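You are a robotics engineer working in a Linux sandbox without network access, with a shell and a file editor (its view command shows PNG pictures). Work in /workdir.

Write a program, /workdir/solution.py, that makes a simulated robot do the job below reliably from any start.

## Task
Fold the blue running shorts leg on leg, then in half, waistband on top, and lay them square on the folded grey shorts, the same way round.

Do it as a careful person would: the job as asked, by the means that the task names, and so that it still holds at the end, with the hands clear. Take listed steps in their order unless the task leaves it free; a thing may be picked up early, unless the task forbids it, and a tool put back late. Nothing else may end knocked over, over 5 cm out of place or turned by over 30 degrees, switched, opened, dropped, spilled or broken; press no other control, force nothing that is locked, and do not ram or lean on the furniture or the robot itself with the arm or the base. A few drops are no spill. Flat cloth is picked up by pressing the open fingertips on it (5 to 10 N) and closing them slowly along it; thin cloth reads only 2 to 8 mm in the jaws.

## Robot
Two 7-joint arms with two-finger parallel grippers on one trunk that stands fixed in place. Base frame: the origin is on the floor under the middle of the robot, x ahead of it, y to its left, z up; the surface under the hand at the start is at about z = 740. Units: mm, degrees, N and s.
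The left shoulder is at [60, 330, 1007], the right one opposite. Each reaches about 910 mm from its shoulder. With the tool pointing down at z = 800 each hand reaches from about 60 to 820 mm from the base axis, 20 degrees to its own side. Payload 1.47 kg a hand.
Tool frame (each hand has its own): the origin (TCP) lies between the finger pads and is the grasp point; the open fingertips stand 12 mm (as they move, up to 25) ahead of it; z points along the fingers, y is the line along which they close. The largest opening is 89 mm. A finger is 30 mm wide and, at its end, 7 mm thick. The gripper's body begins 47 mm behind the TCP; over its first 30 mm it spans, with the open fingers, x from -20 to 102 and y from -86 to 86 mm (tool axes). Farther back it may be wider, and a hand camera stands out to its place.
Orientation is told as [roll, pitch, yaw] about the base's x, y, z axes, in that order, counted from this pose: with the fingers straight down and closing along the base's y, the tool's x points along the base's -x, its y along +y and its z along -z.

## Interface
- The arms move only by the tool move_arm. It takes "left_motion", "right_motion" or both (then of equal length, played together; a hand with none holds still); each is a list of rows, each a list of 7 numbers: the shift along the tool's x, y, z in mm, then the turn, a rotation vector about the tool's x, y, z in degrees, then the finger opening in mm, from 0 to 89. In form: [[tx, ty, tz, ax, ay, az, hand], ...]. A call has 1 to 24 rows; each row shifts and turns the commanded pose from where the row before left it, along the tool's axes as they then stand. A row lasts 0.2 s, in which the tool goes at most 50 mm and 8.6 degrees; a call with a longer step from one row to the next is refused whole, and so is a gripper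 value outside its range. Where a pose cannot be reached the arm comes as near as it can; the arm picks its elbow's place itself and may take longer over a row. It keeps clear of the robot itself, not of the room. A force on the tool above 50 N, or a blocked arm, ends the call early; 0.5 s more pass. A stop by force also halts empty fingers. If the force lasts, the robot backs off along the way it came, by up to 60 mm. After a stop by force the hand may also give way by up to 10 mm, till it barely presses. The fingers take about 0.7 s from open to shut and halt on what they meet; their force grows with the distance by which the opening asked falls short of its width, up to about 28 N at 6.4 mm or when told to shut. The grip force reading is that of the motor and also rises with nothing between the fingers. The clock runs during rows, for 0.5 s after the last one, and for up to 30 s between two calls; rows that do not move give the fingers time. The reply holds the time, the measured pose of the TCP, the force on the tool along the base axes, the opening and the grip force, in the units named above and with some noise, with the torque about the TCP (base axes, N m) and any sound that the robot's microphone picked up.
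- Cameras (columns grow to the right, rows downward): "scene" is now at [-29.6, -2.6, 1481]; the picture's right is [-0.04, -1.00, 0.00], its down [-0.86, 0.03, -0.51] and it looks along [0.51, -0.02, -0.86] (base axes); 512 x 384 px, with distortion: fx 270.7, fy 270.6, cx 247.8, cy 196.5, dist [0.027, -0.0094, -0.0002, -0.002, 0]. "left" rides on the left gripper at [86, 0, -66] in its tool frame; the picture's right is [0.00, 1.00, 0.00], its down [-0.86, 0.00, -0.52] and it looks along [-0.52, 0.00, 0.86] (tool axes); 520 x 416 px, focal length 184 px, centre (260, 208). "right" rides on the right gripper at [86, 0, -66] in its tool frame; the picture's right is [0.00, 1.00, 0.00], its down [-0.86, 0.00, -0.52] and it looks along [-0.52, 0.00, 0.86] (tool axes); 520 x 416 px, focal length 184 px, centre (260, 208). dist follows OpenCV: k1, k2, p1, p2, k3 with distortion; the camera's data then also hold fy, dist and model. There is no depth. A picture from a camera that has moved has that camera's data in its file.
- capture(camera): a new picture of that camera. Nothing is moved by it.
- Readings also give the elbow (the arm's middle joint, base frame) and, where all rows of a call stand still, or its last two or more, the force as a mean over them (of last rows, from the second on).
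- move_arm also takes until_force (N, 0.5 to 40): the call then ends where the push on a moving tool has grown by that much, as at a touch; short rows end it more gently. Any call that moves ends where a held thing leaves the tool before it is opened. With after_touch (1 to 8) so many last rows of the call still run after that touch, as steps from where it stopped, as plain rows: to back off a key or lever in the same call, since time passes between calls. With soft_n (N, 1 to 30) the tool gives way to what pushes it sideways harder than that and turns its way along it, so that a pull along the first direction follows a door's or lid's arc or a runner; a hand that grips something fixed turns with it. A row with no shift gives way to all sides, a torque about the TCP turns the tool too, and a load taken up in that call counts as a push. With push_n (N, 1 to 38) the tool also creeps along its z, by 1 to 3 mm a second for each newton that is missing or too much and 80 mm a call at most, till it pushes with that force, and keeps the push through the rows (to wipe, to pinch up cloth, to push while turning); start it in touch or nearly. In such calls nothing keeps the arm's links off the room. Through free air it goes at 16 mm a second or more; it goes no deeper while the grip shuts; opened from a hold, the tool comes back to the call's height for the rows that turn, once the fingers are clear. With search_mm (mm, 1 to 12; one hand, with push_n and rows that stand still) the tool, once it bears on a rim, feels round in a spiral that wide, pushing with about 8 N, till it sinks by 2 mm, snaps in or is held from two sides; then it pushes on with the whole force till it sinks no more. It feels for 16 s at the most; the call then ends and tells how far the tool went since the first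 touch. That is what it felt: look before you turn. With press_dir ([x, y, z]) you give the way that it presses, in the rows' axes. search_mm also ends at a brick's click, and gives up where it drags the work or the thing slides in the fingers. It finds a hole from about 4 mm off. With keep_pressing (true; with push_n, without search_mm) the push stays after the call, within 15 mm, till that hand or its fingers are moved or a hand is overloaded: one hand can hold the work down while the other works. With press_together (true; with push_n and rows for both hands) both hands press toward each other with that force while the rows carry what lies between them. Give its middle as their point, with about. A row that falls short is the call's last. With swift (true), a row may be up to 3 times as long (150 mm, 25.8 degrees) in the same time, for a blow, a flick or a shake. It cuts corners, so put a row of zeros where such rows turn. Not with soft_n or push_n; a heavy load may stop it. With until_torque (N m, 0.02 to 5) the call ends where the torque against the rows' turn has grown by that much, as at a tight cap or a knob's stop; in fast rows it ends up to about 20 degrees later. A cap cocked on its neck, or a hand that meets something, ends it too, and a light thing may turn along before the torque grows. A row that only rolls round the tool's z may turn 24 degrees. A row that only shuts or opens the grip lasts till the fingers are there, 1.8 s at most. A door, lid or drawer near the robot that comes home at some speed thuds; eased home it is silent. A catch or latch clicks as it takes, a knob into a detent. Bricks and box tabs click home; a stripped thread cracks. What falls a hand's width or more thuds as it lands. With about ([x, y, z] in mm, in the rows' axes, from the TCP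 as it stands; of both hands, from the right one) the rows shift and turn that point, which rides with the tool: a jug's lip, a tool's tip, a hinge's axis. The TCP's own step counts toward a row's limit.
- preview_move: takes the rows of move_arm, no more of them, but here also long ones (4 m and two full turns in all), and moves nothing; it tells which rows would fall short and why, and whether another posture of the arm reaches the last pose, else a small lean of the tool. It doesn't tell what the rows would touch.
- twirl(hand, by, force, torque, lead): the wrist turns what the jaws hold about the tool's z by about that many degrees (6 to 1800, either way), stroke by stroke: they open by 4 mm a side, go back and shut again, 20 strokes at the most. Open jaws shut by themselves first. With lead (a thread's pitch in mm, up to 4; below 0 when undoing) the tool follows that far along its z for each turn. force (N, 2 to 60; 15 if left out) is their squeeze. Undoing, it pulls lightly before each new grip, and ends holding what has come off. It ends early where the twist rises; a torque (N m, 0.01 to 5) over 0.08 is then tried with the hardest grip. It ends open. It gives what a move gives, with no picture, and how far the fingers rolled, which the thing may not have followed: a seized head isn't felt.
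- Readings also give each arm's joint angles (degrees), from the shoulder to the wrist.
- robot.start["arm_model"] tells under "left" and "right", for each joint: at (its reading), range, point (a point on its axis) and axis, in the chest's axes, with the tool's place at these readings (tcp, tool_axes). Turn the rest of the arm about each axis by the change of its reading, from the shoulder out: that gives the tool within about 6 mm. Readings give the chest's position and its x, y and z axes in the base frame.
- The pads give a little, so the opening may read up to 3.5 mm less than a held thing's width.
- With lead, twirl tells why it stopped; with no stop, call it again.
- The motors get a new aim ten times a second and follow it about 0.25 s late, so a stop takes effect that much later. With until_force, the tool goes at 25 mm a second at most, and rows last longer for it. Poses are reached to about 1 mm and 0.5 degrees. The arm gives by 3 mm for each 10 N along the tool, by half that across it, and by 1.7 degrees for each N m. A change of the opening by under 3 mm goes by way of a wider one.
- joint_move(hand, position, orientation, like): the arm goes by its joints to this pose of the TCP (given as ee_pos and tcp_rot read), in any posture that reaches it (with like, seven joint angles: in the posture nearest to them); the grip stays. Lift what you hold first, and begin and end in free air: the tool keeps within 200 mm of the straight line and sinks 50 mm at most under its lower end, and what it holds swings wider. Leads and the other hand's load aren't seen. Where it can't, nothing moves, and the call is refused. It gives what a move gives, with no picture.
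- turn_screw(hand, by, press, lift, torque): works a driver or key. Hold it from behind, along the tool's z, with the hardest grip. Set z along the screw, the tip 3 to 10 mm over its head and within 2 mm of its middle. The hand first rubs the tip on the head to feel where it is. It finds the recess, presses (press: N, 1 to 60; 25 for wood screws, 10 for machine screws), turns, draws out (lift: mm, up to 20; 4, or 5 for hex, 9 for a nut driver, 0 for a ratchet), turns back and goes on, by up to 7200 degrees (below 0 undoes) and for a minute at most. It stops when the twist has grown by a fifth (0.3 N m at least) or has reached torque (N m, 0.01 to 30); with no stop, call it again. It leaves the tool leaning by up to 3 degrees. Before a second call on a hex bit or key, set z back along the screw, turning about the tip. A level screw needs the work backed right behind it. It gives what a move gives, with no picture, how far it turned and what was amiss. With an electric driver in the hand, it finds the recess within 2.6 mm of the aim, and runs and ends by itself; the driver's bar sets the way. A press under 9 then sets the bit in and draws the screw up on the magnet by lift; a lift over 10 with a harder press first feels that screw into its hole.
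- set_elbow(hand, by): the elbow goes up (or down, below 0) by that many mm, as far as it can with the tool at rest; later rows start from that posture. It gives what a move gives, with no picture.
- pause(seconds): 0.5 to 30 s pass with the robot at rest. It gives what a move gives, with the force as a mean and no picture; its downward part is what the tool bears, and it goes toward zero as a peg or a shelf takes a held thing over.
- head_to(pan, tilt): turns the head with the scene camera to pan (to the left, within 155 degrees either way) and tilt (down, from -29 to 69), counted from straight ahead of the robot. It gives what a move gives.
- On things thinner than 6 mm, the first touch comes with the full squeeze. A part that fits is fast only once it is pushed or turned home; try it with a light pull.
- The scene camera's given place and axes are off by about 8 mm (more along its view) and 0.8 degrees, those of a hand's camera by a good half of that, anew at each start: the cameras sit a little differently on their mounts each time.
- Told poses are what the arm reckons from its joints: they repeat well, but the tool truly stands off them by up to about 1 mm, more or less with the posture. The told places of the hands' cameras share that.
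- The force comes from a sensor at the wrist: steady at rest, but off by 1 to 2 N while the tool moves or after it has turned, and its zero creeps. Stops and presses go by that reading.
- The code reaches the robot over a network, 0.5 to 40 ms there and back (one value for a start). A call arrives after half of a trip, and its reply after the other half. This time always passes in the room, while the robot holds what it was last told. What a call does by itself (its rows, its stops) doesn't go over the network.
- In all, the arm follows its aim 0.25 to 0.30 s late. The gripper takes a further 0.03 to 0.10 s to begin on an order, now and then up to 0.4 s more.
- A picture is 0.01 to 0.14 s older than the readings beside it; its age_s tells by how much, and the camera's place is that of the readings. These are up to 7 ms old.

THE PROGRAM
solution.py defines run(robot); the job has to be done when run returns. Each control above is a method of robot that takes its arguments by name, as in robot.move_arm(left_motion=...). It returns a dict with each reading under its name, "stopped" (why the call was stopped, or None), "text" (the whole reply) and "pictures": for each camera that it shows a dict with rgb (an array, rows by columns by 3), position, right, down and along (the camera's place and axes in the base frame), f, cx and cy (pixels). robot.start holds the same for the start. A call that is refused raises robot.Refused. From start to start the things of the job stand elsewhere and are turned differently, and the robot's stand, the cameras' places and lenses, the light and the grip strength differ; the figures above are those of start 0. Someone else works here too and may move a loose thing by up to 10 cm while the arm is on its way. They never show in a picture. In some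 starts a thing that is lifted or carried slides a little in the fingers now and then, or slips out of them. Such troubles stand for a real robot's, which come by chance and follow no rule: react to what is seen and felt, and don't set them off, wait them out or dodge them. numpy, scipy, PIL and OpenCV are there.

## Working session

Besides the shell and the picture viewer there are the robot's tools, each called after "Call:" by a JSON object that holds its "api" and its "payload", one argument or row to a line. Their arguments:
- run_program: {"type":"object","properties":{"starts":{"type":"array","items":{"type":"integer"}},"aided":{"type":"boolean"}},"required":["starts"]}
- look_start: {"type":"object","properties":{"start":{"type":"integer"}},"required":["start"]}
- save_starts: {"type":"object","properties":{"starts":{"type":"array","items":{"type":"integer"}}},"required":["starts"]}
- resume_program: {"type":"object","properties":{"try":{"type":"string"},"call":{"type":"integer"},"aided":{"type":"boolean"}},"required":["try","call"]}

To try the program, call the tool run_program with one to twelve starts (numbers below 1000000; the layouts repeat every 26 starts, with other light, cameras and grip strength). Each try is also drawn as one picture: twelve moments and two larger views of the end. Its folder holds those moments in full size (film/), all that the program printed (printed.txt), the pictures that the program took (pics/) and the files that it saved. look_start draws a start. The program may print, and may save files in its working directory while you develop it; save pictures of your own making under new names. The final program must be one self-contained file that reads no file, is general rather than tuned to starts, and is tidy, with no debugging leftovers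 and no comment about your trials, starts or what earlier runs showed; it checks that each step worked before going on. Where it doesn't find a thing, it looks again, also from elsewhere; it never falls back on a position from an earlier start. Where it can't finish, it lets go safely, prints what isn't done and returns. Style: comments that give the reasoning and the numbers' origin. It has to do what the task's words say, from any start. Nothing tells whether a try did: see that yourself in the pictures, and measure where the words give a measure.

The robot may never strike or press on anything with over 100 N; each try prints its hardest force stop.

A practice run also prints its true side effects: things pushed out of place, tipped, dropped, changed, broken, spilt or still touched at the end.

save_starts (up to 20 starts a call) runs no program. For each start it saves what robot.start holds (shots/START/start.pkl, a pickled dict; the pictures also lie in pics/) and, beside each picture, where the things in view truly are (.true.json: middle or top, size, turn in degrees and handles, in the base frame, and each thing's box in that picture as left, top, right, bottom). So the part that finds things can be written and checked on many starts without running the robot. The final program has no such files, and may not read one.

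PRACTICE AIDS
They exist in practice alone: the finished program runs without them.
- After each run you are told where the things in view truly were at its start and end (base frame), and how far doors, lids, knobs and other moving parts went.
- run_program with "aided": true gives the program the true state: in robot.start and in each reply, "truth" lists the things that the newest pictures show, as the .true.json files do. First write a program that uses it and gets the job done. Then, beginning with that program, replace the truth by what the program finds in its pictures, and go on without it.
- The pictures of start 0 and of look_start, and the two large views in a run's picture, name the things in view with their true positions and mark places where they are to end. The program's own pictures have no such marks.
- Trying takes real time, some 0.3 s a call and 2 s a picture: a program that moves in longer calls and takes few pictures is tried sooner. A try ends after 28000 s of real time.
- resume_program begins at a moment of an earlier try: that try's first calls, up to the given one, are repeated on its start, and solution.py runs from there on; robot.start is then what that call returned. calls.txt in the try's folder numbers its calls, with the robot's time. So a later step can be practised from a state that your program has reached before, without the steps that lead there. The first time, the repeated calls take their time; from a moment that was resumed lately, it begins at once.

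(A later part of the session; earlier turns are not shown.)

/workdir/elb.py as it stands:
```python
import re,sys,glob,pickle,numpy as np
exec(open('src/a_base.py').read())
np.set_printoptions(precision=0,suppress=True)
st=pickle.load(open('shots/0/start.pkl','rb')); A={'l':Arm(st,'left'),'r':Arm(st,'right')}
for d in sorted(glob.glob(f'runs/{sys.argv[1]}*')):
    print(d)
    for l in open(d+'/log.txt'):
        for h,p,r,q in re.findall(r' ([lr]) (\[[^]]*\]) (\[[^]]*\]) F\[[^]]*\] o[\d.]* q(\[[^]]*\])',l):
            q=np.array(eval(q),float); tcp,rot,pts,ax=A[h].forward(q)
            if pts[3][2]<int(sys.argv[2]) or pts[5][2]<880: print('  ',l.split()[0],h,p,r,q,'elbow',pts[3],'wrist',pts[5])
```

```bash
cd /workdir && python3 elb.py 023_start138 2000 | grep " r \[" | cut -c1-150 | sed -n '5,16p;22,40p'; python3 elb.py 023_start151 2000 | grep " r \[" | cut -c1-150 | sed -n '9,16p'; python3 - <<'E'
import cv2,glob,numpy as np
fs=sorted(glob.glob('/workdir/runs/023_start138/film/*.png')); print(fs)
ims=[cv2.imread(f)[:,53:587] for f in fs[4:10]]
cv2.imwrite('/workdir/pics/m.png',np.vstack([np.hstack(ims[:3]),np.hstack(ims[3:])]))
E
```

```text
   9 r [249, 334, 860] [0, 0, -177] [73. 53.  1. 56. -1. 72. 72.] elbow [ 137.  -76. 1142.] wrist [ 235.  259. 1103.]
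   11 r [273, 404, 806] [0, 22, -159] [ 70.  70.  24.  41. -45.  64.  73.] elbow [ 140.  -49. 1062.] wrist [ 194.  296. 1025.]
   12 r [273, 404, 770] [0, 22, -158] [ 67.  75.  34.  40. -58.  65.  76.] elbow [ 148.  -48. 1041.] wrist [197. 297. 993.]
   13 r [275, 406, 770] [0, 22, -159] [ 66.  75.  34.  40. -58.  64.  76.] elbow [ 153.  -50. 1041.] wrist [208. 294. 993.]
   15 r [281, 392, 785] [-33, 11, -162] [ 37.  67.  46.  78. -56.  23.  76.] elbow [ 264. -129. 1088.] wrist [303. 188. 942.]
   24 r [286, 380, 832] [-33, 11, -161] [ 33.  61.  50.  83. -53.  25.  74.] elbow [ 267. -148. 1120.] wrist [302. 177. 991.]
   25 r [304, 17, 996] [-13, -1, 178] [-58.  39. 121. 131. -31.  61.  80.] elbow [ 185. -445. 1252.] wrist [ 289. -111. 1223.]
   28 r [303, -163, 783] [0, 0, 164] [-76.  34. 100. 160. -56.  42.  90.] elbow [ 148. -469. 1255.] wrist [ 283. -237. 1029.]
   31 r [302, -162, 781] [0, 0, 164] [-76.  34. 100. 160. -56.  41.  90.] elbow [ 148. -469. 1255.] wrist [ 283. -237. 1029.]
   32 r [305, -229, 851] [0, 0, 164] [-102.   54.  122.  162.  -50.   64.   77.] elbow [  58. -555. 1202.] wrist [ 269. -293. 1102.]
   35 r [304, -229, 941] [0, 0, 164] [-102.   60.  135.  153.  -38.   80.   75.] elbow [  47. -568. 1186.] wrist [ 268. -295. 1188.]
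   36 r [450, -500, 1070] [0, 0, 90] [-23. -10.  -1. 111.   0.  79.  67.] elbow [  60. -331. 1305.] wrist [ 381. -474. 1316.]
   46 r [516, -33, 1111] [0, 0, 90] [ 33.  15.   0.  75.   0.  90. 123.] elbow [ 166. -261. 1277.] wrist [ 453.  -75. 1354.]
   48 r [491, -137, 941] [0, 0, 94] [ 27.   2.  -3. 119.   0.  59. 110.] elbow [ 117. -304. 1298.] wrist [ 422. -169. 1188.]
   49 r [491, -134, 867] [0, 0, 94] [ 27.   8.  -2. 125.   0.  47. 110.] elbow [ 143. -290. 1290.] wrist [ 419. -162. 1113.]
   52 r [492, -134, 867] [0, 0, 94] [ 27.   8.  -2. 124.   0.  47. 110.] elbow [ 143. -290. 1290.] wrist [ 422. -161. 1118.]
   56 r [491, -135, 803] [0, 0, 94] [ 26.  16.  -2. 127.   1.  38. 110.] elbow [ 179. -274. 1274.] wrist [ 424. -167. 1047.]
   57 r [491, -136, 759] [0, 0, 94] [ 26.  22.  -2. 128.   1.  31. 110.] elbow [ 203. -263. 1259.] wrist [ 422. -168. 1001.]
   58 r [492, -135, 770] [0, 0, 94] [ 26.  20.  -2. 128.   2.  32. 109.] elbow [ 195. -266. 1264.] wrist [ 422. -168. 1015.]
   59 r [489, -137, 843] [0, 0, 94] [ 27.  10.  -2. 127.   1.  43. 110.] elbow [ 152. -285. 1287.] wrist [ 416. -164. 1089.]
   60 r [492, -135, 1096] [0, 0, 94] [ 26.   0.  -2.  96.   0.  85. 111.] elbow [ 108. -309. 1300.] wrist [ 427. -167. 1341.]
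   61 r [552, -484, 1073] [-30, 0, 89] [ 13. -16. -30. 124.   1.  40.  72.] elbow [  30. -364. 1301.] wrist [ 366. -455. 1257.]
   63 r [388, -483, 893] [-30, 0, 89] [ -1. -34. -35. 169.  -9.  14.  64.] elbow [ -69. -358. 1274.] wrist [ 206. -444. 1072.]
   64 r [289, -481, 811] [-30, 0, 89] [ -1. -55. -87. 178. -83.  25.  85.] elbow [-179. -378. 1177.] wrist [ 100. -473.  986.]
   67 r [289, -481, 811] [-30, 0, 89] [ -1. -55. -87. 178. -83.  25.  86.] elbow [-179. -378. 1177.] wrist [ 100. -473.  986.]
   68 r [267, -479, 842] [-30, 0, 89] [ -14. -113.  -94.  181.  -88.   84.   79.] elbow [-213. -316.  889.] wrist [  79. -463. 1019.]
   71 r [267, -479, 940] [-30, 0, 89] [   2. -102.  -54.  172.  -54.   77.   86.] elbow [-231. -383.  976.] wrist [  78. -473. 1116.]
   72 r [451, -500, 1070] [0, 0, 90] [-22. -10.  -1. 111.   0.  79.  67.] elbow [  60. -331. 1305.] wrist [ 383. -469. 1316.]
   73 r [451, -500, 1070] [0, 0, 90] [-22. -10.  -1. 111.   0.  79.  67.] elbow [  60. -331. 1305.] wrist [ 383. -469. 1316.]
   74 r [407, -393, 1110] [0, 0, 90] [-11. -24.   0. 116.   0.  87.  80.] elbow [ -10. -317. 1296.] wrist [ 329. -383. 1362.]
   76 r [502, -304, 940] [0, 0, -1] [  12.   -3.   -8.  125.   -1.   58. -175.] elbow [  97. -330. 1302.] wrist [ 428. -306. 1186.]
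   15 r [283, 394, 785] [-33, 12, -160] [ 35.  70.  51.  77. -61.  26.  75.] elbow [ 271. -133. 1076.] wrist [304. 190. 941.]
   24 r [287, 383, 831] [-33, 12, -160] [ 32.  64.  54.  82. -59.  28.  75.] elbow [ 272. -148. 1108.] wrist [298. 182. 989.]
   25 r [304, 24, 994] [-13, -1, 178] [-54.  41. 118. 130. -34.  62.  84.] elbow [ 199. -443. 1244.] wrist [ 296. -107. 1219.]
   28 r [301, -158, 783] [-1, 0, 162] [-74.  39.  99. 160. -60.  45.  96.] elbow [ 159. -487. 1240.] wrist [ 282. -234. 1029.]
   31 r [301, -158, 782] [0, 0, 162] [-74.  38.  98. 160. -60.  45.  96.] elbow [ 158. -484. 1243.] wrist [ 283. -237. 1026.]
   32 r [303, -223, 850] [1, 0, 161] [-99.  55. 120. 162. -51.  66.  82.] elbow [  70. -559. 1197.] wrist [ 270. -289. 1097.]
   35 r [303, -224, 940] [1, 0, 161] [-99.  61. 134. 153. -40.  82.  81.] elbow [  60. -572. 1181.] wrist [ 268. -289. 1187.]
   36 r [450, -500, 1070] [0, 0, 90] [-24. -10.   0. 111.   0.  79.  67.] elbow [  61. -331. 1305.] wrist [ 381. -473. 1316.]
['/workdir/runs/023_start138/film/00_0s.png', '/workdir/runs/023_start138/film/01_9s.png', '/workdir/runs/023_start138/film/02_29s.png', '/workdir/runs/023_start138/film/03_46s.png', '/workdir/runs/023_start138/film/04_58s.png', '/workdir/runs/023_start138/film/05_74s.png', '/workdir/runs/023_start138/film/06_87s.png', '/workdir/runs/023_start138/film/07_105s.png', '/workdir/runs/023_start138/film/08_112s.png', '/workdir/runs/023_start138/film/09_124s.png', '/workdir/runs/023_start138/film/10_149s.png', '/workdir/runs/023_start138/film/11_157s.png']
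```

View /workdir/pics/m.png

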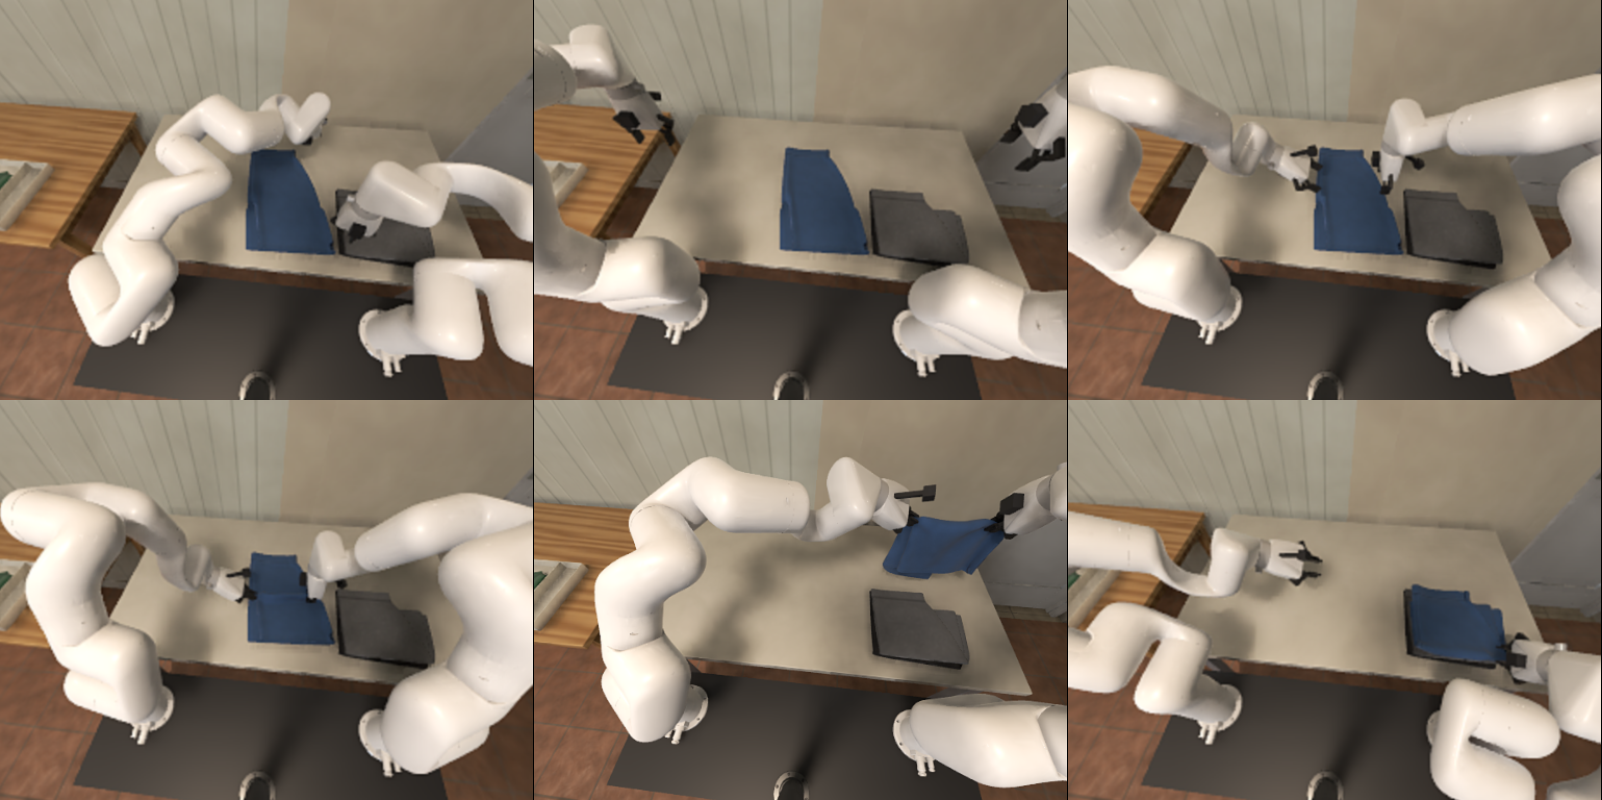

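```bash
cd /workdir && ls && cat build.sh && wc -l src/* && cat src/a_base.py
```

```text
build.sh
dev
elb.py
fin.py
mont.py
ov.py
pics
runs
shots
solution.py
src
start0
tools.py
trace.py
zoom.py
#!/bin/bash
# build.sh 'python statements that override constants'
cd /workdir
( cat src/a_base.py src/b_eyes.py src/c_job.py dev/model.py src/z_dev.py; echo "PEEK=True"; echo "$1" ) > solution.py
python3 -c "import ast;ast.parse(open('solution.py').read())"
  249 src/a_base.py
  298 src/b_eyes.py
  402 src/c_job.py
   48 src/z_dev.py
  997 total
"""Fold the blue shorts leg on leg, then in half, and lay them on the grey ones.

Lengths are in mm, angles in degrees, forces in N, all in the base frame.
"""
import cv2
import numpy as np
from scipy import ndimage, optimize
from scipy.spatial.transform import Rotation

HANDS = ("left", "right")
TABLE = 740.0                       # height of the table top, as the task gives it
FREE_AIR = TABLE + 200              # joint moves may sink 50 mm and swing the 110 mm wide hand
UP = np.array([0.0, 0.0, 1.0])
DOWN = np.diag([-1.0, 1.0, -1.0])   # tool axes (columns) at roll, pitch and yaw 0


class Unfinished(Exception):
    """A step did not work; the text says which."""


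# ------------------------------------------------------------------ geometry

def turn(vector):
    return Rotation.from_rotvec(vector, degrees=True).as_matrix()


def tool(yaw, lean=0.0, toward=0.0):
    """Tool axes: fingers down and turned by yaw, then leant to point toward a bearing."""
    b = np.radians(toward)
    return turn(lean * np.array([np.sin(b), -np.cos(b), 0])) @ turn(yaw * UP) @ DOWN


def grip_pose(point, axes, corner=0):
    """The TCP pose that puts the nearly shut fingertips at a point.

    The tips stand 25 mm ahead of the TCP and are 30 mm wide; a leaning hand
    touches with one of their corners (+1: the one on the camera's side).
    """
    return np.asarray(point, float) - axes @ [15.0 * corner, 0, 25], axes


def bearing(vector):
    return np.degrees(np.arctan2(vector[1], vector[0]))


class Frame:
    """Axes on the table: s runs toward the waistband, t to the left of that."""

    def __init__(self, origin, angle):
        self.origin = np.array(origin[:2], float)
        self.angle = (angle + 180) % 360 - 180
        self.axes = turn(angle * UP)[:2, :2]

    def at(self, s, t, z):
        return np.append(self.origin + self.axes @ [s, t], z)

    def way(self, s, t, z=0.0):
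        return np.append(self.axes @ [s, t], z)

    def local(self, points):
        return (np.asarray(points)[..., :2] - self.origin) @ self.axes

    def world(self, points):
        return self.origin + np.asarray(points) @ self.axes.T

    def moved(self, s, t, angle=0.0):
        return Frame(self.at(s, t, 0), self.angle + angle)


# ---------------------------------------------------------------------- arms

class Arm:
    """Kinematics of one arm, from the model that the robot hands over."""

    def __init__(self, start, hand):
        model = start["arm_model"][hand]
        chest = np.array(start["chest axes"], float).T
        place = np.array(start["chest position"], float)
        self.side = 1 if hand == "left" else -1
        self.shoulder = np.array([60.0, 330.0 * self.side, 1007.0])
        self.at, self.range = np.array(model["at"]), np.array(model["range"])
        self.axis = np.array(model["axis"]) @ chest.T
        self.axis /= np.linalg.norm(self.axis, axis=1)[:, None]
        self.point = np.array(model["point"]) @ chest.T + place
        self.tcp = chest @ model["tcp"] + place
        self.axes = chest @ np.array(model["tool_axes"]).T

    def forward(self, joints):
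        rot, shift, points, axes = np.eye(3), np.zeros(3), [], []
        for axis, point, angle in zip(self.axis, self.point, joints - self.at):
            points.append(rot @ point + shift)
            axes.append(rot @ axis)
            step = turn(axis * angle)
            shift, rot = rot @ (point - step @ point) + shift, rot @ step
        return rot @ self.tcp + shift, rot @ self.axes, np.array(points), np.array(axes)

    def posture(self, pose):
        """Joint angles for a pose with the elbow straight up (third joint at 0).

        That posture leaves the shoulder and the wrist far from their limits for
        the rows that follow. Damped least squares; 300 mm weigh as one radian.
        """
        best = None
        for roll in (-120, 0, 120):
            joints = np.array([-self.side * bearing(pose[0] - self.shoulder), 20, 0, 90, 0, 70, roll])
            for _ in range(60):
                tcp, rot, points, axes = self.forward(joints)
                error = np.r_[(pose[0] - tcp) / 300, Rotation.from_matrix(pose[1] @ rot.T).as_rotvec(),
                              -0.1 * np.radians(joints[2])]
                jac = np.vstack([np.cross(axes, tcp - points).T / 300, axes.T, 0.1 * np.eye(7)[2]])
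                step = np.degrees(np.linalg.solve(jac.T @ jac + 1e-3 * np.eye(7), jac.T @ error))
                joints = np.clip(joints + step / max(1, np.abs(step).max() / 15),
                                 self.range[:, 0] + 2, self.range[:, 1] - 2)
                if np.abs(step).max() < 0.05:
                    break
            cost = np.linalg.norm(error) + 1e-5 * abs(joints[6])
            if best is None or cost < best[0]:
                best = cost, joints
        return best[1]

    def slack(self, pose):
        """How much farther the arm could stretch at a pose (below 0: out of reach).

        In the arm's model the wrist's middle joint lies 247 mm behind the TCP and
        76 mm to its side, and at most 649 mm from the shoulder.
        """
        along = pose[1][:, 2]
        way = pose[0] - 247 * along - self.shoulder
        ahead = way @ along
        return 649 - np.hypot(ahead, np.linalg.norm(way - ahead * along) - 76)

    def pulled_in(self, place, axes):
        """The same pose, or one just enough nearer to the shoulder to be in reach."""
        while self.slack((place, axes)) < 10:
            place = place + 0.02 * (self.shoulder - place) * [1, 1, 0]
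        return place, axes


class Hands:
    """Moves both hands through poses (TCP, axes) given in the base frame."""

    def __init__(self, robot):
        self.robot = robot
        self.arms = {hand: Arm(robot.start, hand) for hand in HANDS}
        self.reading = robot.start
        self.asked = {hand: min(89.0, self.opening(hand)) for hand in HANDS}

    def pose(self, hand):
        rot = Rotation.from_euler("xyz", self.reading[hand + "_tcp_rot"], degrees=True)
        return np.array(self.reading[hand + "_ee_pos"], float), rot.as_matrix() @ DOWN

    def opening(self, hand):
        return float(self.reading[hand + "_opening"])

    def holds(self, hand):
        """Shut fingers read 0 when empty and 2 mm or more on the cloth."""
        return self.asked[hand] == 0 and self.opening(hand) > 1.0

    def rows(self, paths, step, swivel=7.5, least=1):
        """Rows that take each hand along its list of poses, all in step."""
        rows = {hand: [] for hand in paths}
        tracks = {hand: [self.pose(hand)] + list(path) for hand, path in paths.items()}
        for i in range(len(next(iter(paths.values())))):
            legs = {hand: (track[i][1], track[i + 1][0] - track[i][0],
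                           Rotation.from_matrix(track[i][1].T @ track[i + 1][1]).as_rotvec(degrees=True))
                    for hand, track in tracks.items()}
            count = int(np.ceil(max(max(least, np.linalg.norm(shift) / step, np.linalg.norm(rot) / swivel)
                                    for _, shift, rot in legs.values())))
            for hand, (axes, shift, rot) in legs.items():
                for k in range(count):
                    local = (axes @ turn(rot * k / count)).T @ shift / count
                    rows[hand].append([*local.tolist(), *(rot / count).tolist(), self.asked[hand]])
        return rows

    def play(self, rows, **options):
        """Send rows, 24 to a call; tells whether all of them ran."""
        for i in range(0, len(next(iter(rows.values()))), 24):
            self.reading = self.robot.move_arm(
                **{hand + "_motion": rows[hand][i:i + 24] for hand in rows}, **options)
            if self.reading["stopped"]:
                return False
        return True

    def move(self, step=40, **paths):
        """Follow the paths at up to step mm a row; tells whether the hands arrived."""
        return self.play(self.rows(paths, step)) and all(
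            np.linalg.norm(self.pose(hand)[0] - path[-1][0]) < 15 for hand, path in paths.items())

    def reaches(self, **paths):
        rows = self.rows(paths, 4000, 179)
        reply = self.robot.preview_move(**{hand + "_motion": rows[hand] for hand in rows})
        return "every row is in reach" in reply["text"]

    def fingers(self, opening, hands, count=3, **options):
        """Take the fingers evenly to an opening in so many rows."""
        rows = {hand: [[0.0] * 6 + [float(np.clip(width, 0, 89))]
                       for width in np.linspace(self.opening(hand), opening, count + 1)[1:]]
                for hand in hands}
        self.asked.update({hand: float(opening) for hand in hands})
        return self.play(rows, **options)

    def swing(self, hand, pose):
        """Take an empty hand to a pose in free air, in the elbow-up posture."""
        arm = self.arms[hand]

        def raised(place, axes):
            return arm.pulled_in(np.append(place[:2], max(place[2], FREE_AIR)), axes)

        def by_joints(goal):
            angles = Rotation.from_matrix(goal[1] @ DOWN.T).as_euler("xyz", degrees=True)
            try:
                self.reading = self.robot.joint_move(
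                    hand=hand, position=goal[0].tolist(), orientation=angles.tolist(),
                    like=arm.posture(goal).tolist())
            except self.robot.Refused:
                return False
            return np.linalg.norm(self.pose(hand)[0] - goal[0]) < 10

        def by_stages():
            """The planner may find no way for a long move, so offer it shorter ones."""
            for share, height in ((0.5, 1000), (0.25, 1080), (0.75, 950)):
                place = self.pose(hand)[0] * (1 - share) + pose[0] * share
                if by_joints((np.array([max(place[0], 400), place[1], height]), pose[1])) and by_joints(above):
                    return True
            return self.reaches(**{hand: [above]}) and self.move(**{hand: [above]})

        above = raised(*pose)
        if self.pose(hand)[0][2] < FREE_AIR - 5:
            self.move(**{hand: [raised(*self.pose(hand))]})
        if not (by_joints(above) or by_stages()):
            raise Unfinished(f"the {hand} hand found no way to {np.round(pose[0])}")
        if np.linalg.norm(above[0] - pose[0]) > 1:
            self.move(**{hand: [pose]})

    def pinch(self, hand, pose):
        """Pinch up the cloth at a pose whose fingertips lie on the surface below it.

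        The hand feels its way down, then presses straight down with 7 N (the middle of
        the 5 to 10 N that the task advises) while its fingers shut by about 8 mm a row.
        """
        place, axes = pose
        self.move(**{hand: [(place + 36 * UP, axes)]})
        self.play(self.rows({hand: [(place - 12 * UP, axes)]}, 10), until_force=4)
        # Cloth that springs aside between the fingers can end the call early.
        for _ in range(4):
            count = max(2, round(self.opening(hand) / 8))
            if self.fingers(0, [hand], count, push_n=7, press_dir=(-UP @ axes).tolist()):
                break
        return self.holds(hand)
```

```bash
cd /workdir && cat src/b_eyes.py
```

```text
# -------------------------------------------------------------------- vision

class View:
    """One picture, with what is needed to lay it out on a level plane."""

    def __init__(self, picture, place, axes, blue_from, opening):
        self.picture, self.place, self.axes = picture, place, axes
        rgb = cv2.GaussianBlur(picture["rgb"].astype(np.float32), (0, 0), 0.7) + 8
        self.blueness = np.log(rgb[..., 2] / rgb[..., 0]) - blue_from
        self.light = np.log(rgb.mean(2))
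        self.clear = np.ones(self.light.shape, np.float32)
        if opening is not None:
            # A hand's own fingers and body, outlined in its pictures with 10 px to spare.
            tip = 0.92 * opening + 30
            for side in (-1, 1):
                finger = [(max(0, 0.7 * opening - 12), 220), (tip, 220), (tip + 170, 370), (260, 400),
                          (260, 416), (0, 416), (0, 355), (max(0, 0.7 * opening - 12), 355)]
                cv2.fillPoly(self.clear, [np.int32([(260 + side * u, v) for u, v in finger])], 0)

    def pixels(self, points):
        local = (points - self.place) @ self.axes.T
        depth = np.maximum(local[..., 2], 1.0)
        x, y = local[..., 0] / depth, local[..., 1] / depth
        r2 = x * x + y * y
        if self.picture.get("dist") is not None:
            k1, k2, p1, p2, k3 = self.picture["dist"]
            gain = 1 + r2 * (k1 + r2 * (k2 + r2 * k3))
            x, y = (x * gain + 2 * p1 * x * y + p2 * (r2 + 2 * x * x),
                    y * gain + p1 * (r2 + 2 * y * y) + 2 * p2 * x * y)
        u = self.picture["cx"] + self.picture["f"] * x
        v = self.picture["cy"] + self.picture.get("fy", self.picture["f"]) * y
        ahead = r2 < 3.5  # the lens model only holds out to the picture's corners
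        return np.where(ahead, u, -9).astype(np.float32), np.where(ahead, v, -9).astype(np.float32)


class Map:
    """A view laid out on the plane at height z, in a square round a frame's origin."""

    def __init__(self, view, frame, z, reach, cell=2.0):
        self.frame, self.cell = frame, cell
        self.ticks = np.arange(-reach, reach + cell / 2, cell)
        self.grid = np.stack(np.meshgrid(self.ticks, self.ticks, indexing="ij"), -1)
        u, v = view.pixels(np.dstack([frame.world(self.grid), np.full(self.grid.shape[:2], z)]))
        self.seen = cv2.remap(view.clear, u, v, cv2.INTER_LINEAR) > 0.99
        self.light = cv2.remap(view.light, u, v, cv2.INTER_LINEAR)
        self.blue = self.seen & (cv2.remap(view.blueness, u, v, cv2.INTER_LINEAR) > 0)

    def cloth(self):
        """Mask of the largest blue patch, or None if there is none of 30 cm2."""
        labels, count = ndimage.label(ndimage.binary_opening(self.blue, iterations=1))
        sizes = np.bincount(labels.ravel(), minlength=2)[1:]
        if sizes.max() * self.cell ** 2 < 3000:
            return None
        return ndimage.binary_fill_holes(labels == 1 + sizes.argmax())

    def outline(self, mask):
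        """The rim of a mask as (s, t) points, and which of them are true edges and not
        just the border of what the camera sees."""
        rims, _ = cv2.findContours(mask.astype(np.uint8), cv2.RETR_EXTERNAL, cv2.CHAIN_APPROX_NONE)
        cols, rows = max(rims, key=len)[:, 0].T
        return self.grid[rows, cols], ndimage.binary_erosion(self.seen, iterations=3)[rows, cols]


class Eyes:
    """Takes pictures, with each hand camera's mounting error taken out."""

    def __init__(self, robot, hands):
        self.robot, self.hands = robot, hands
        self.mount = {}       # hand -> (shift along the camera's axes, roll, quality of the fit)
        self.blue_from = {}   # camera -> log(blue / red) above which a pixel is blue cloth

    def look(self, camera):
        picture = self.robot.capture(camera=camera)["pictures"][camera]
        place = np.array(picture["position"], float)
        axes = np.array([picture[name] for name in ("right", "down", "along")], float)
        opening = None
        if camera in HANDS:
            opening = self.hands.opening(camera)
            if opening > 87 and self.mount.get(camera, (0, 0, 0))[2] < 0.85:
                fit = self.fit_mount(picture, place, axes, self.hands.pose(camera))
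                if fit[2] > self.mount.get(camera, (0, 0, 0.55))[2]:
                    self.mount[camera] = fit
            shift, roll, _ = self.mount.get(camera, (np.zeros(3), 0.0, 0))
            place, axes = place + shift @ axes, turn(roll * UP) @ axes
        if camera not in self.blue_from:
            # Whatever the colour cast, the cloth reads about 0.6 above the table and 0.4
            # above white and grey things, so the limit is put 0.28 under the cloth's value.
            values = View(picture, place, axes, 0, None).blueness
            if (values > 0.22).sum() > 2000:
                self.blue_from[camera] = np.median(values[values > 0.22]) - 0.28
        return View(picture, place, axes, self.blue_from.get(camera, 0.2), opening)

    @staticmethod
    def fit_mount(picture, place, axes, pose):
        """Shift and roll of a hand camera, from where it sees its own wide-open fingertips.

        The tips' outline follows from their given size: 30 mm wide, 7 mm thick, 89 mm
        apart and 12 mm ahead of the TCP. They are darker than all that lies behind them.
        """
        points, normals = [], []
        for side in (-1, 1):
            corners = np.array([(15, 51.5, -2), (15, 51.5, 12), (15, 44.5, 12), (-15, 44.5, 12),
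                                (-15, 44.5, -16)]) * [1, side, 1]
            corners = (corners @ pose[1].T + pose[0] - place) @ axes.T
            for a, b, count in zip(corners, corners[1:], (6, 6, 14, 14)):
                way = b[:2] / b[2] - a[:2] / a[2]
                points.extend(a + np.linspace(0.15, 0.85, count)[:, None] * (b - a))
                normals.extend([side * np.array([-way[1], way[0]]) / np.linalg.norm(way)] * count)
        points, normals = np.array(points), np.array(normals)
        light = np.log(cv2.GaussianBlur(picture["rgb"].max(2).astype(np.float32), (0, 0), 0.8) + 10)

        def contrast(shift, roll, gap):
            local = (points - shift[..., None, :]) @ turn(roll * UP).T
            uv = local[..., :2] / local[..., 2:] * picture["f"] + [picture["cx"], picture["cy"]]
            outer, inner = (ndimage.map_coordinates(light, [p[..., 1], p[..., 0]], order=1)
                            for p in (uv + gap * normals, uv - gap * normals))
            return np.tanh(2 * (outer - inner)).mean(-1)

        # The task puts the error at about 4 mm; three times that is searched.
        shifts = np.stack(np.meshgrid(*[np.arange(-12, 12.1, 2)] * 3), -1).reshape(-1, 3)
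        first = np.append(shifts[contrast(shifts, 0, 2.5).argmax()], 0)
        fit = optimize.minimize(
            lambda x: -contrast(x[:3], x[3], 1.2), first, method="Nelder-Mead",
            options={"initial_simplex": first + np.vstack([np.zeros(4), np.diag([1, 1, 1, 0.5])]),
                     "xatol": 0.03})
        return fit.x[:3], fit.x[3], -fit.fun


WORKSPACE = Frame((550, -150), 0)   # middle of what the two hands can reach on the table


def farthest(points, direction):
    return points[(points @ direction).argmax()]


class OpenShorts:
    """The shorts lying open: their frame and their four corners."""

    def __init__(self, hem, waist):
        self.hem, self.waist = hem, waist   # each: left corner, right corner
        self.frame = Frame((hem.mean(0) + waist.mean(0)) / 2, bearing(waist.mean(0) - hem.mean(0)))
        self.length = np.linalg.norm(waist.mean(0) - hem.mean(0))
        self.hem_half = np.linalg.norm(hem[0] - hem[1]) / 2
        self.waist_half = np.linalg.norm(waist[0] - waist[1]) / 2


def find_open(view):
    """The shorts if they lie open and in full view, else None."""
    chart = Map(view, WORKSPACE, TABLE + 5, 800)
    mask = chart.cloth()
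    if mask is None:
        return None
    rim, _ = chart.outline(mask)
    rim = WORKSPACE.world(rim)
    # The deepest dent in the outline is the gap between the legs; it points at the waist.
    hull = np.sort(cv2.convexHull(np.float32(rim), returnPoints=False)[:, 0])
    dents = []
    for i, j in zip(hull, np.append(hull[1:], hull[0] + len(rim))):
        part = rim[np.arange(i, j + 1) % len(rim)]
        edge = Frame(part[0], bearing(part[-1] - part[0]))
        depth = edge.local(part)[:, 1]
        deepest = depth[np.abs(depth).argmax()]
        dents.append((abs(deepest), edge.angle + 90 * np.sign(deepest)))
    depth, angle = max(dents)
    if depth < 100:
        return None
    frame = Frame(rim.mean(0), angle)
    local = frame.local(rim)
    shorts = OpenShorts(*(frame.world([farthest(local, (s, 1)), farthest(local, (s, -1))]) for s in (-1, 1.4)))
    # Open shorts are their own mirror image; a turned-over or hidden part spoils that.
    mask = Map(view, shorts.frame, TABLE + 5, 420).cloth()
    shorts.symmetry = (mask & mask[:, ::-1]).sum() / (mask | mask[:, ::-1]).sum()
    return shorts if shorts.symmetry > 0.9 else None


def find_corner(view, near, angle, direction, z, within=60):
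    """The cloth's corner that points in a direction (s, t), close to a place; else None."""
    chart = Map(view, Frame(near, angle), z, within + 30, 1.0)
    mask = chart.cloth()
    if mask is None:
        return None
    rim, real = chart.outline(mask)
    best = (rim @ direction).argmax()
    if not real[best] or np.linalg.norm(rim[best]) > within:
        return None
    return chart.frame.world(rim[best])


# Outline (s, t) of folded shorts about the middle of their bounding box, measured on the
# grey pair from above: centre fold, cross fold, side of the legs, hems, hip and waistband.
FOLDED = np.array([(136, 151), (-131, 155), (-140, -121), (-104, -142), (48, -154), (60, -63),
                   (92, -44), (134, -42)], float)
PILE_TOP = TABLE + 27   # two folded pairs


def find_pile(view, near=None):
    """The frame of the grey shorts, anywhere or close to a known frame; else None.

    The outline is matched to steps from dark to light, which soft shadows do not make.
    """
    points, normals = [], []
    for a, b in zip(FOLDED, np.roll(FOLDED, -1, 0)):
        count = int(np.linalg.norm(b - a) / 5)
        points.extend(a + (np.arange(count)[:, None] + 0.5) / count * (b - a))
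        normals.extend([np.array([b[1] - a[1], a[0] - b[0]]) / np.linalg.norm(b - a)] * count)
    points, normals = np.array(points), np.array(normals)

    def steps(chart, blur):
        usable = ndimage.binary_erosion(chart.seen & ~chart.blue, iterations=2)
        slope = np.array(np.gradient(cv2.GaussianBlur(chart.light, (0, 0), blur))) * 2.5 * blur
        return np.float32(slope * usable / (np.hypot(*slope) + 0.25))

    chart = Map(view, near or WORKSPACE, PILE_TOP - 3, 360 if near else 800, 5.0)
    field, best = steps(chart, 1.2), (0, None)
    for angle in range(-40, 41, 4) if near else range(-180, 180, 4):
        rot = Frame((0, 0), angle)
        cells = tuple(np.int32(np.round(rot.world(points) / chart.cell)).T + 45)
        score = 0
        for layer, normal in zip(field, rot.axes @ normals.T):
            kernel = np.zeros((91, 91), np.float32)
            kernel[cells] = normal / len(points)
            score = score + cv2.filter2D(layer, -1, kernel, borderType=cv2.BORDER_CONSTANT)
        if score.max() > best[0]:
            best = score.max(), chart.frame.moved(*chart.grid.reshape(-1, 2)[score.argmax()], angle)
    if best[1] is None:
        return None
    # Cast shadows blur the open edges, so the fine fit rests on the two folded ones.
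    chart = Map(view, best[1], PILE_TOP - 3, 200, 1.0)
    folds = (normals[:, 1] > 0.9) | (normals[:, 0] < -0.9)
    fit = np.zeros(3)
    for blur in (6, 2):
        field = steps(chart, blur)

        def strength(x):
            frame = Frame(x[:2], x[2])
            return sum(ndimage.map_coordinates(layer, (frame.world(points) + 200).T, order=1) * normal
                       for layer, normal in zip(field, frame.axes @ normals.T))

        fit = optimize.minimize(
            lambda x: -strength(x)[folds].mean(), fit, method="Nelder-Mead",
            options={"initial_simplex": fit + np.vstack([np.zeros(3), np.diag([3, 3, 1])]), "xatol": 0.02}).x
    # A step as clear as the cloth's on the table scores 0.5; parts may be hidden.
    note("pilefit", (strength(fit)[folds] > 0.25).mean(), best[0])
    if best[0] > 0.25 and (strength(fit)[folds] > 0.25).mean() > 0.6:
        return best[1].moved(*fit)
    return None


def fit_line(along, across):
    """Slope and offset of a straight edge; bulges on up to a third of it don't count."""
    keep = np.ones(len(along), bool)
    for _ in range(4):
        slope, offset = np.polyfit(along[keep], across[keep], 1)
        miss = np.abs(across - slope * along - offset)
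        keep = miss <= np.percentile(miss, 67)
    return slope, offset


class Parcel:
    """Shorts that are folded once or twice. The frame lies in the corner of the
    waistband's edge and the centre fold, so the cloth is at s < 0 and t < 0."""

    def __init__(self, view, guess, z):
        self.found, self.middle = False, None
        chart = Map(view, guess, z, 460)
        mask = chart.cloth()
        if mask is None:
            return
        rim, real = chart.outline(mask)
        self.middle = guess.world(rim.mean(0))
        if real.mean() < 0.97:
            return
        rim, frame = guess.world(rim), guess
        for _ in range(2):
            s, t = frame.local(rim).T
            # The centre fold is straight from the waistband down to the crotch.
            side = (s < s.max() - 25) & (s > s.max() - 235) & (t > (t.max() + np.median(t)) / 2)
            if side.sum() < 40:
                return
            slope, offset = fit_line(s[side], t[side])
            frame = frame.moved(0, offset, np.degrees(np.arctan(slope)))
        s, t = frame.local(rim).T
        top = (t < -20) & (t > -160) & (s > s.max() - 60)
        if top.sum() < 30:
            return
        self.skew = np.degrees(np.arctan(fit_line(t[top], s[top])[0]))
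        self.frame = frame.moved(np.median(s[top]), 0)
        self.rim = self.frame.local(rim)
        self.length, self.width = np.ptp(self.rim, axis=0)
        self.area = mask.sum() * chart.cell ** 2
        self.found = True

    def across(self, s):
        """Left and right edge (t) at a place along the shorts."""
        cut = self.rim[np.abs(self.rim[:, 0] - s) < 12, 1]
        return cut.max(), cut.min()
```

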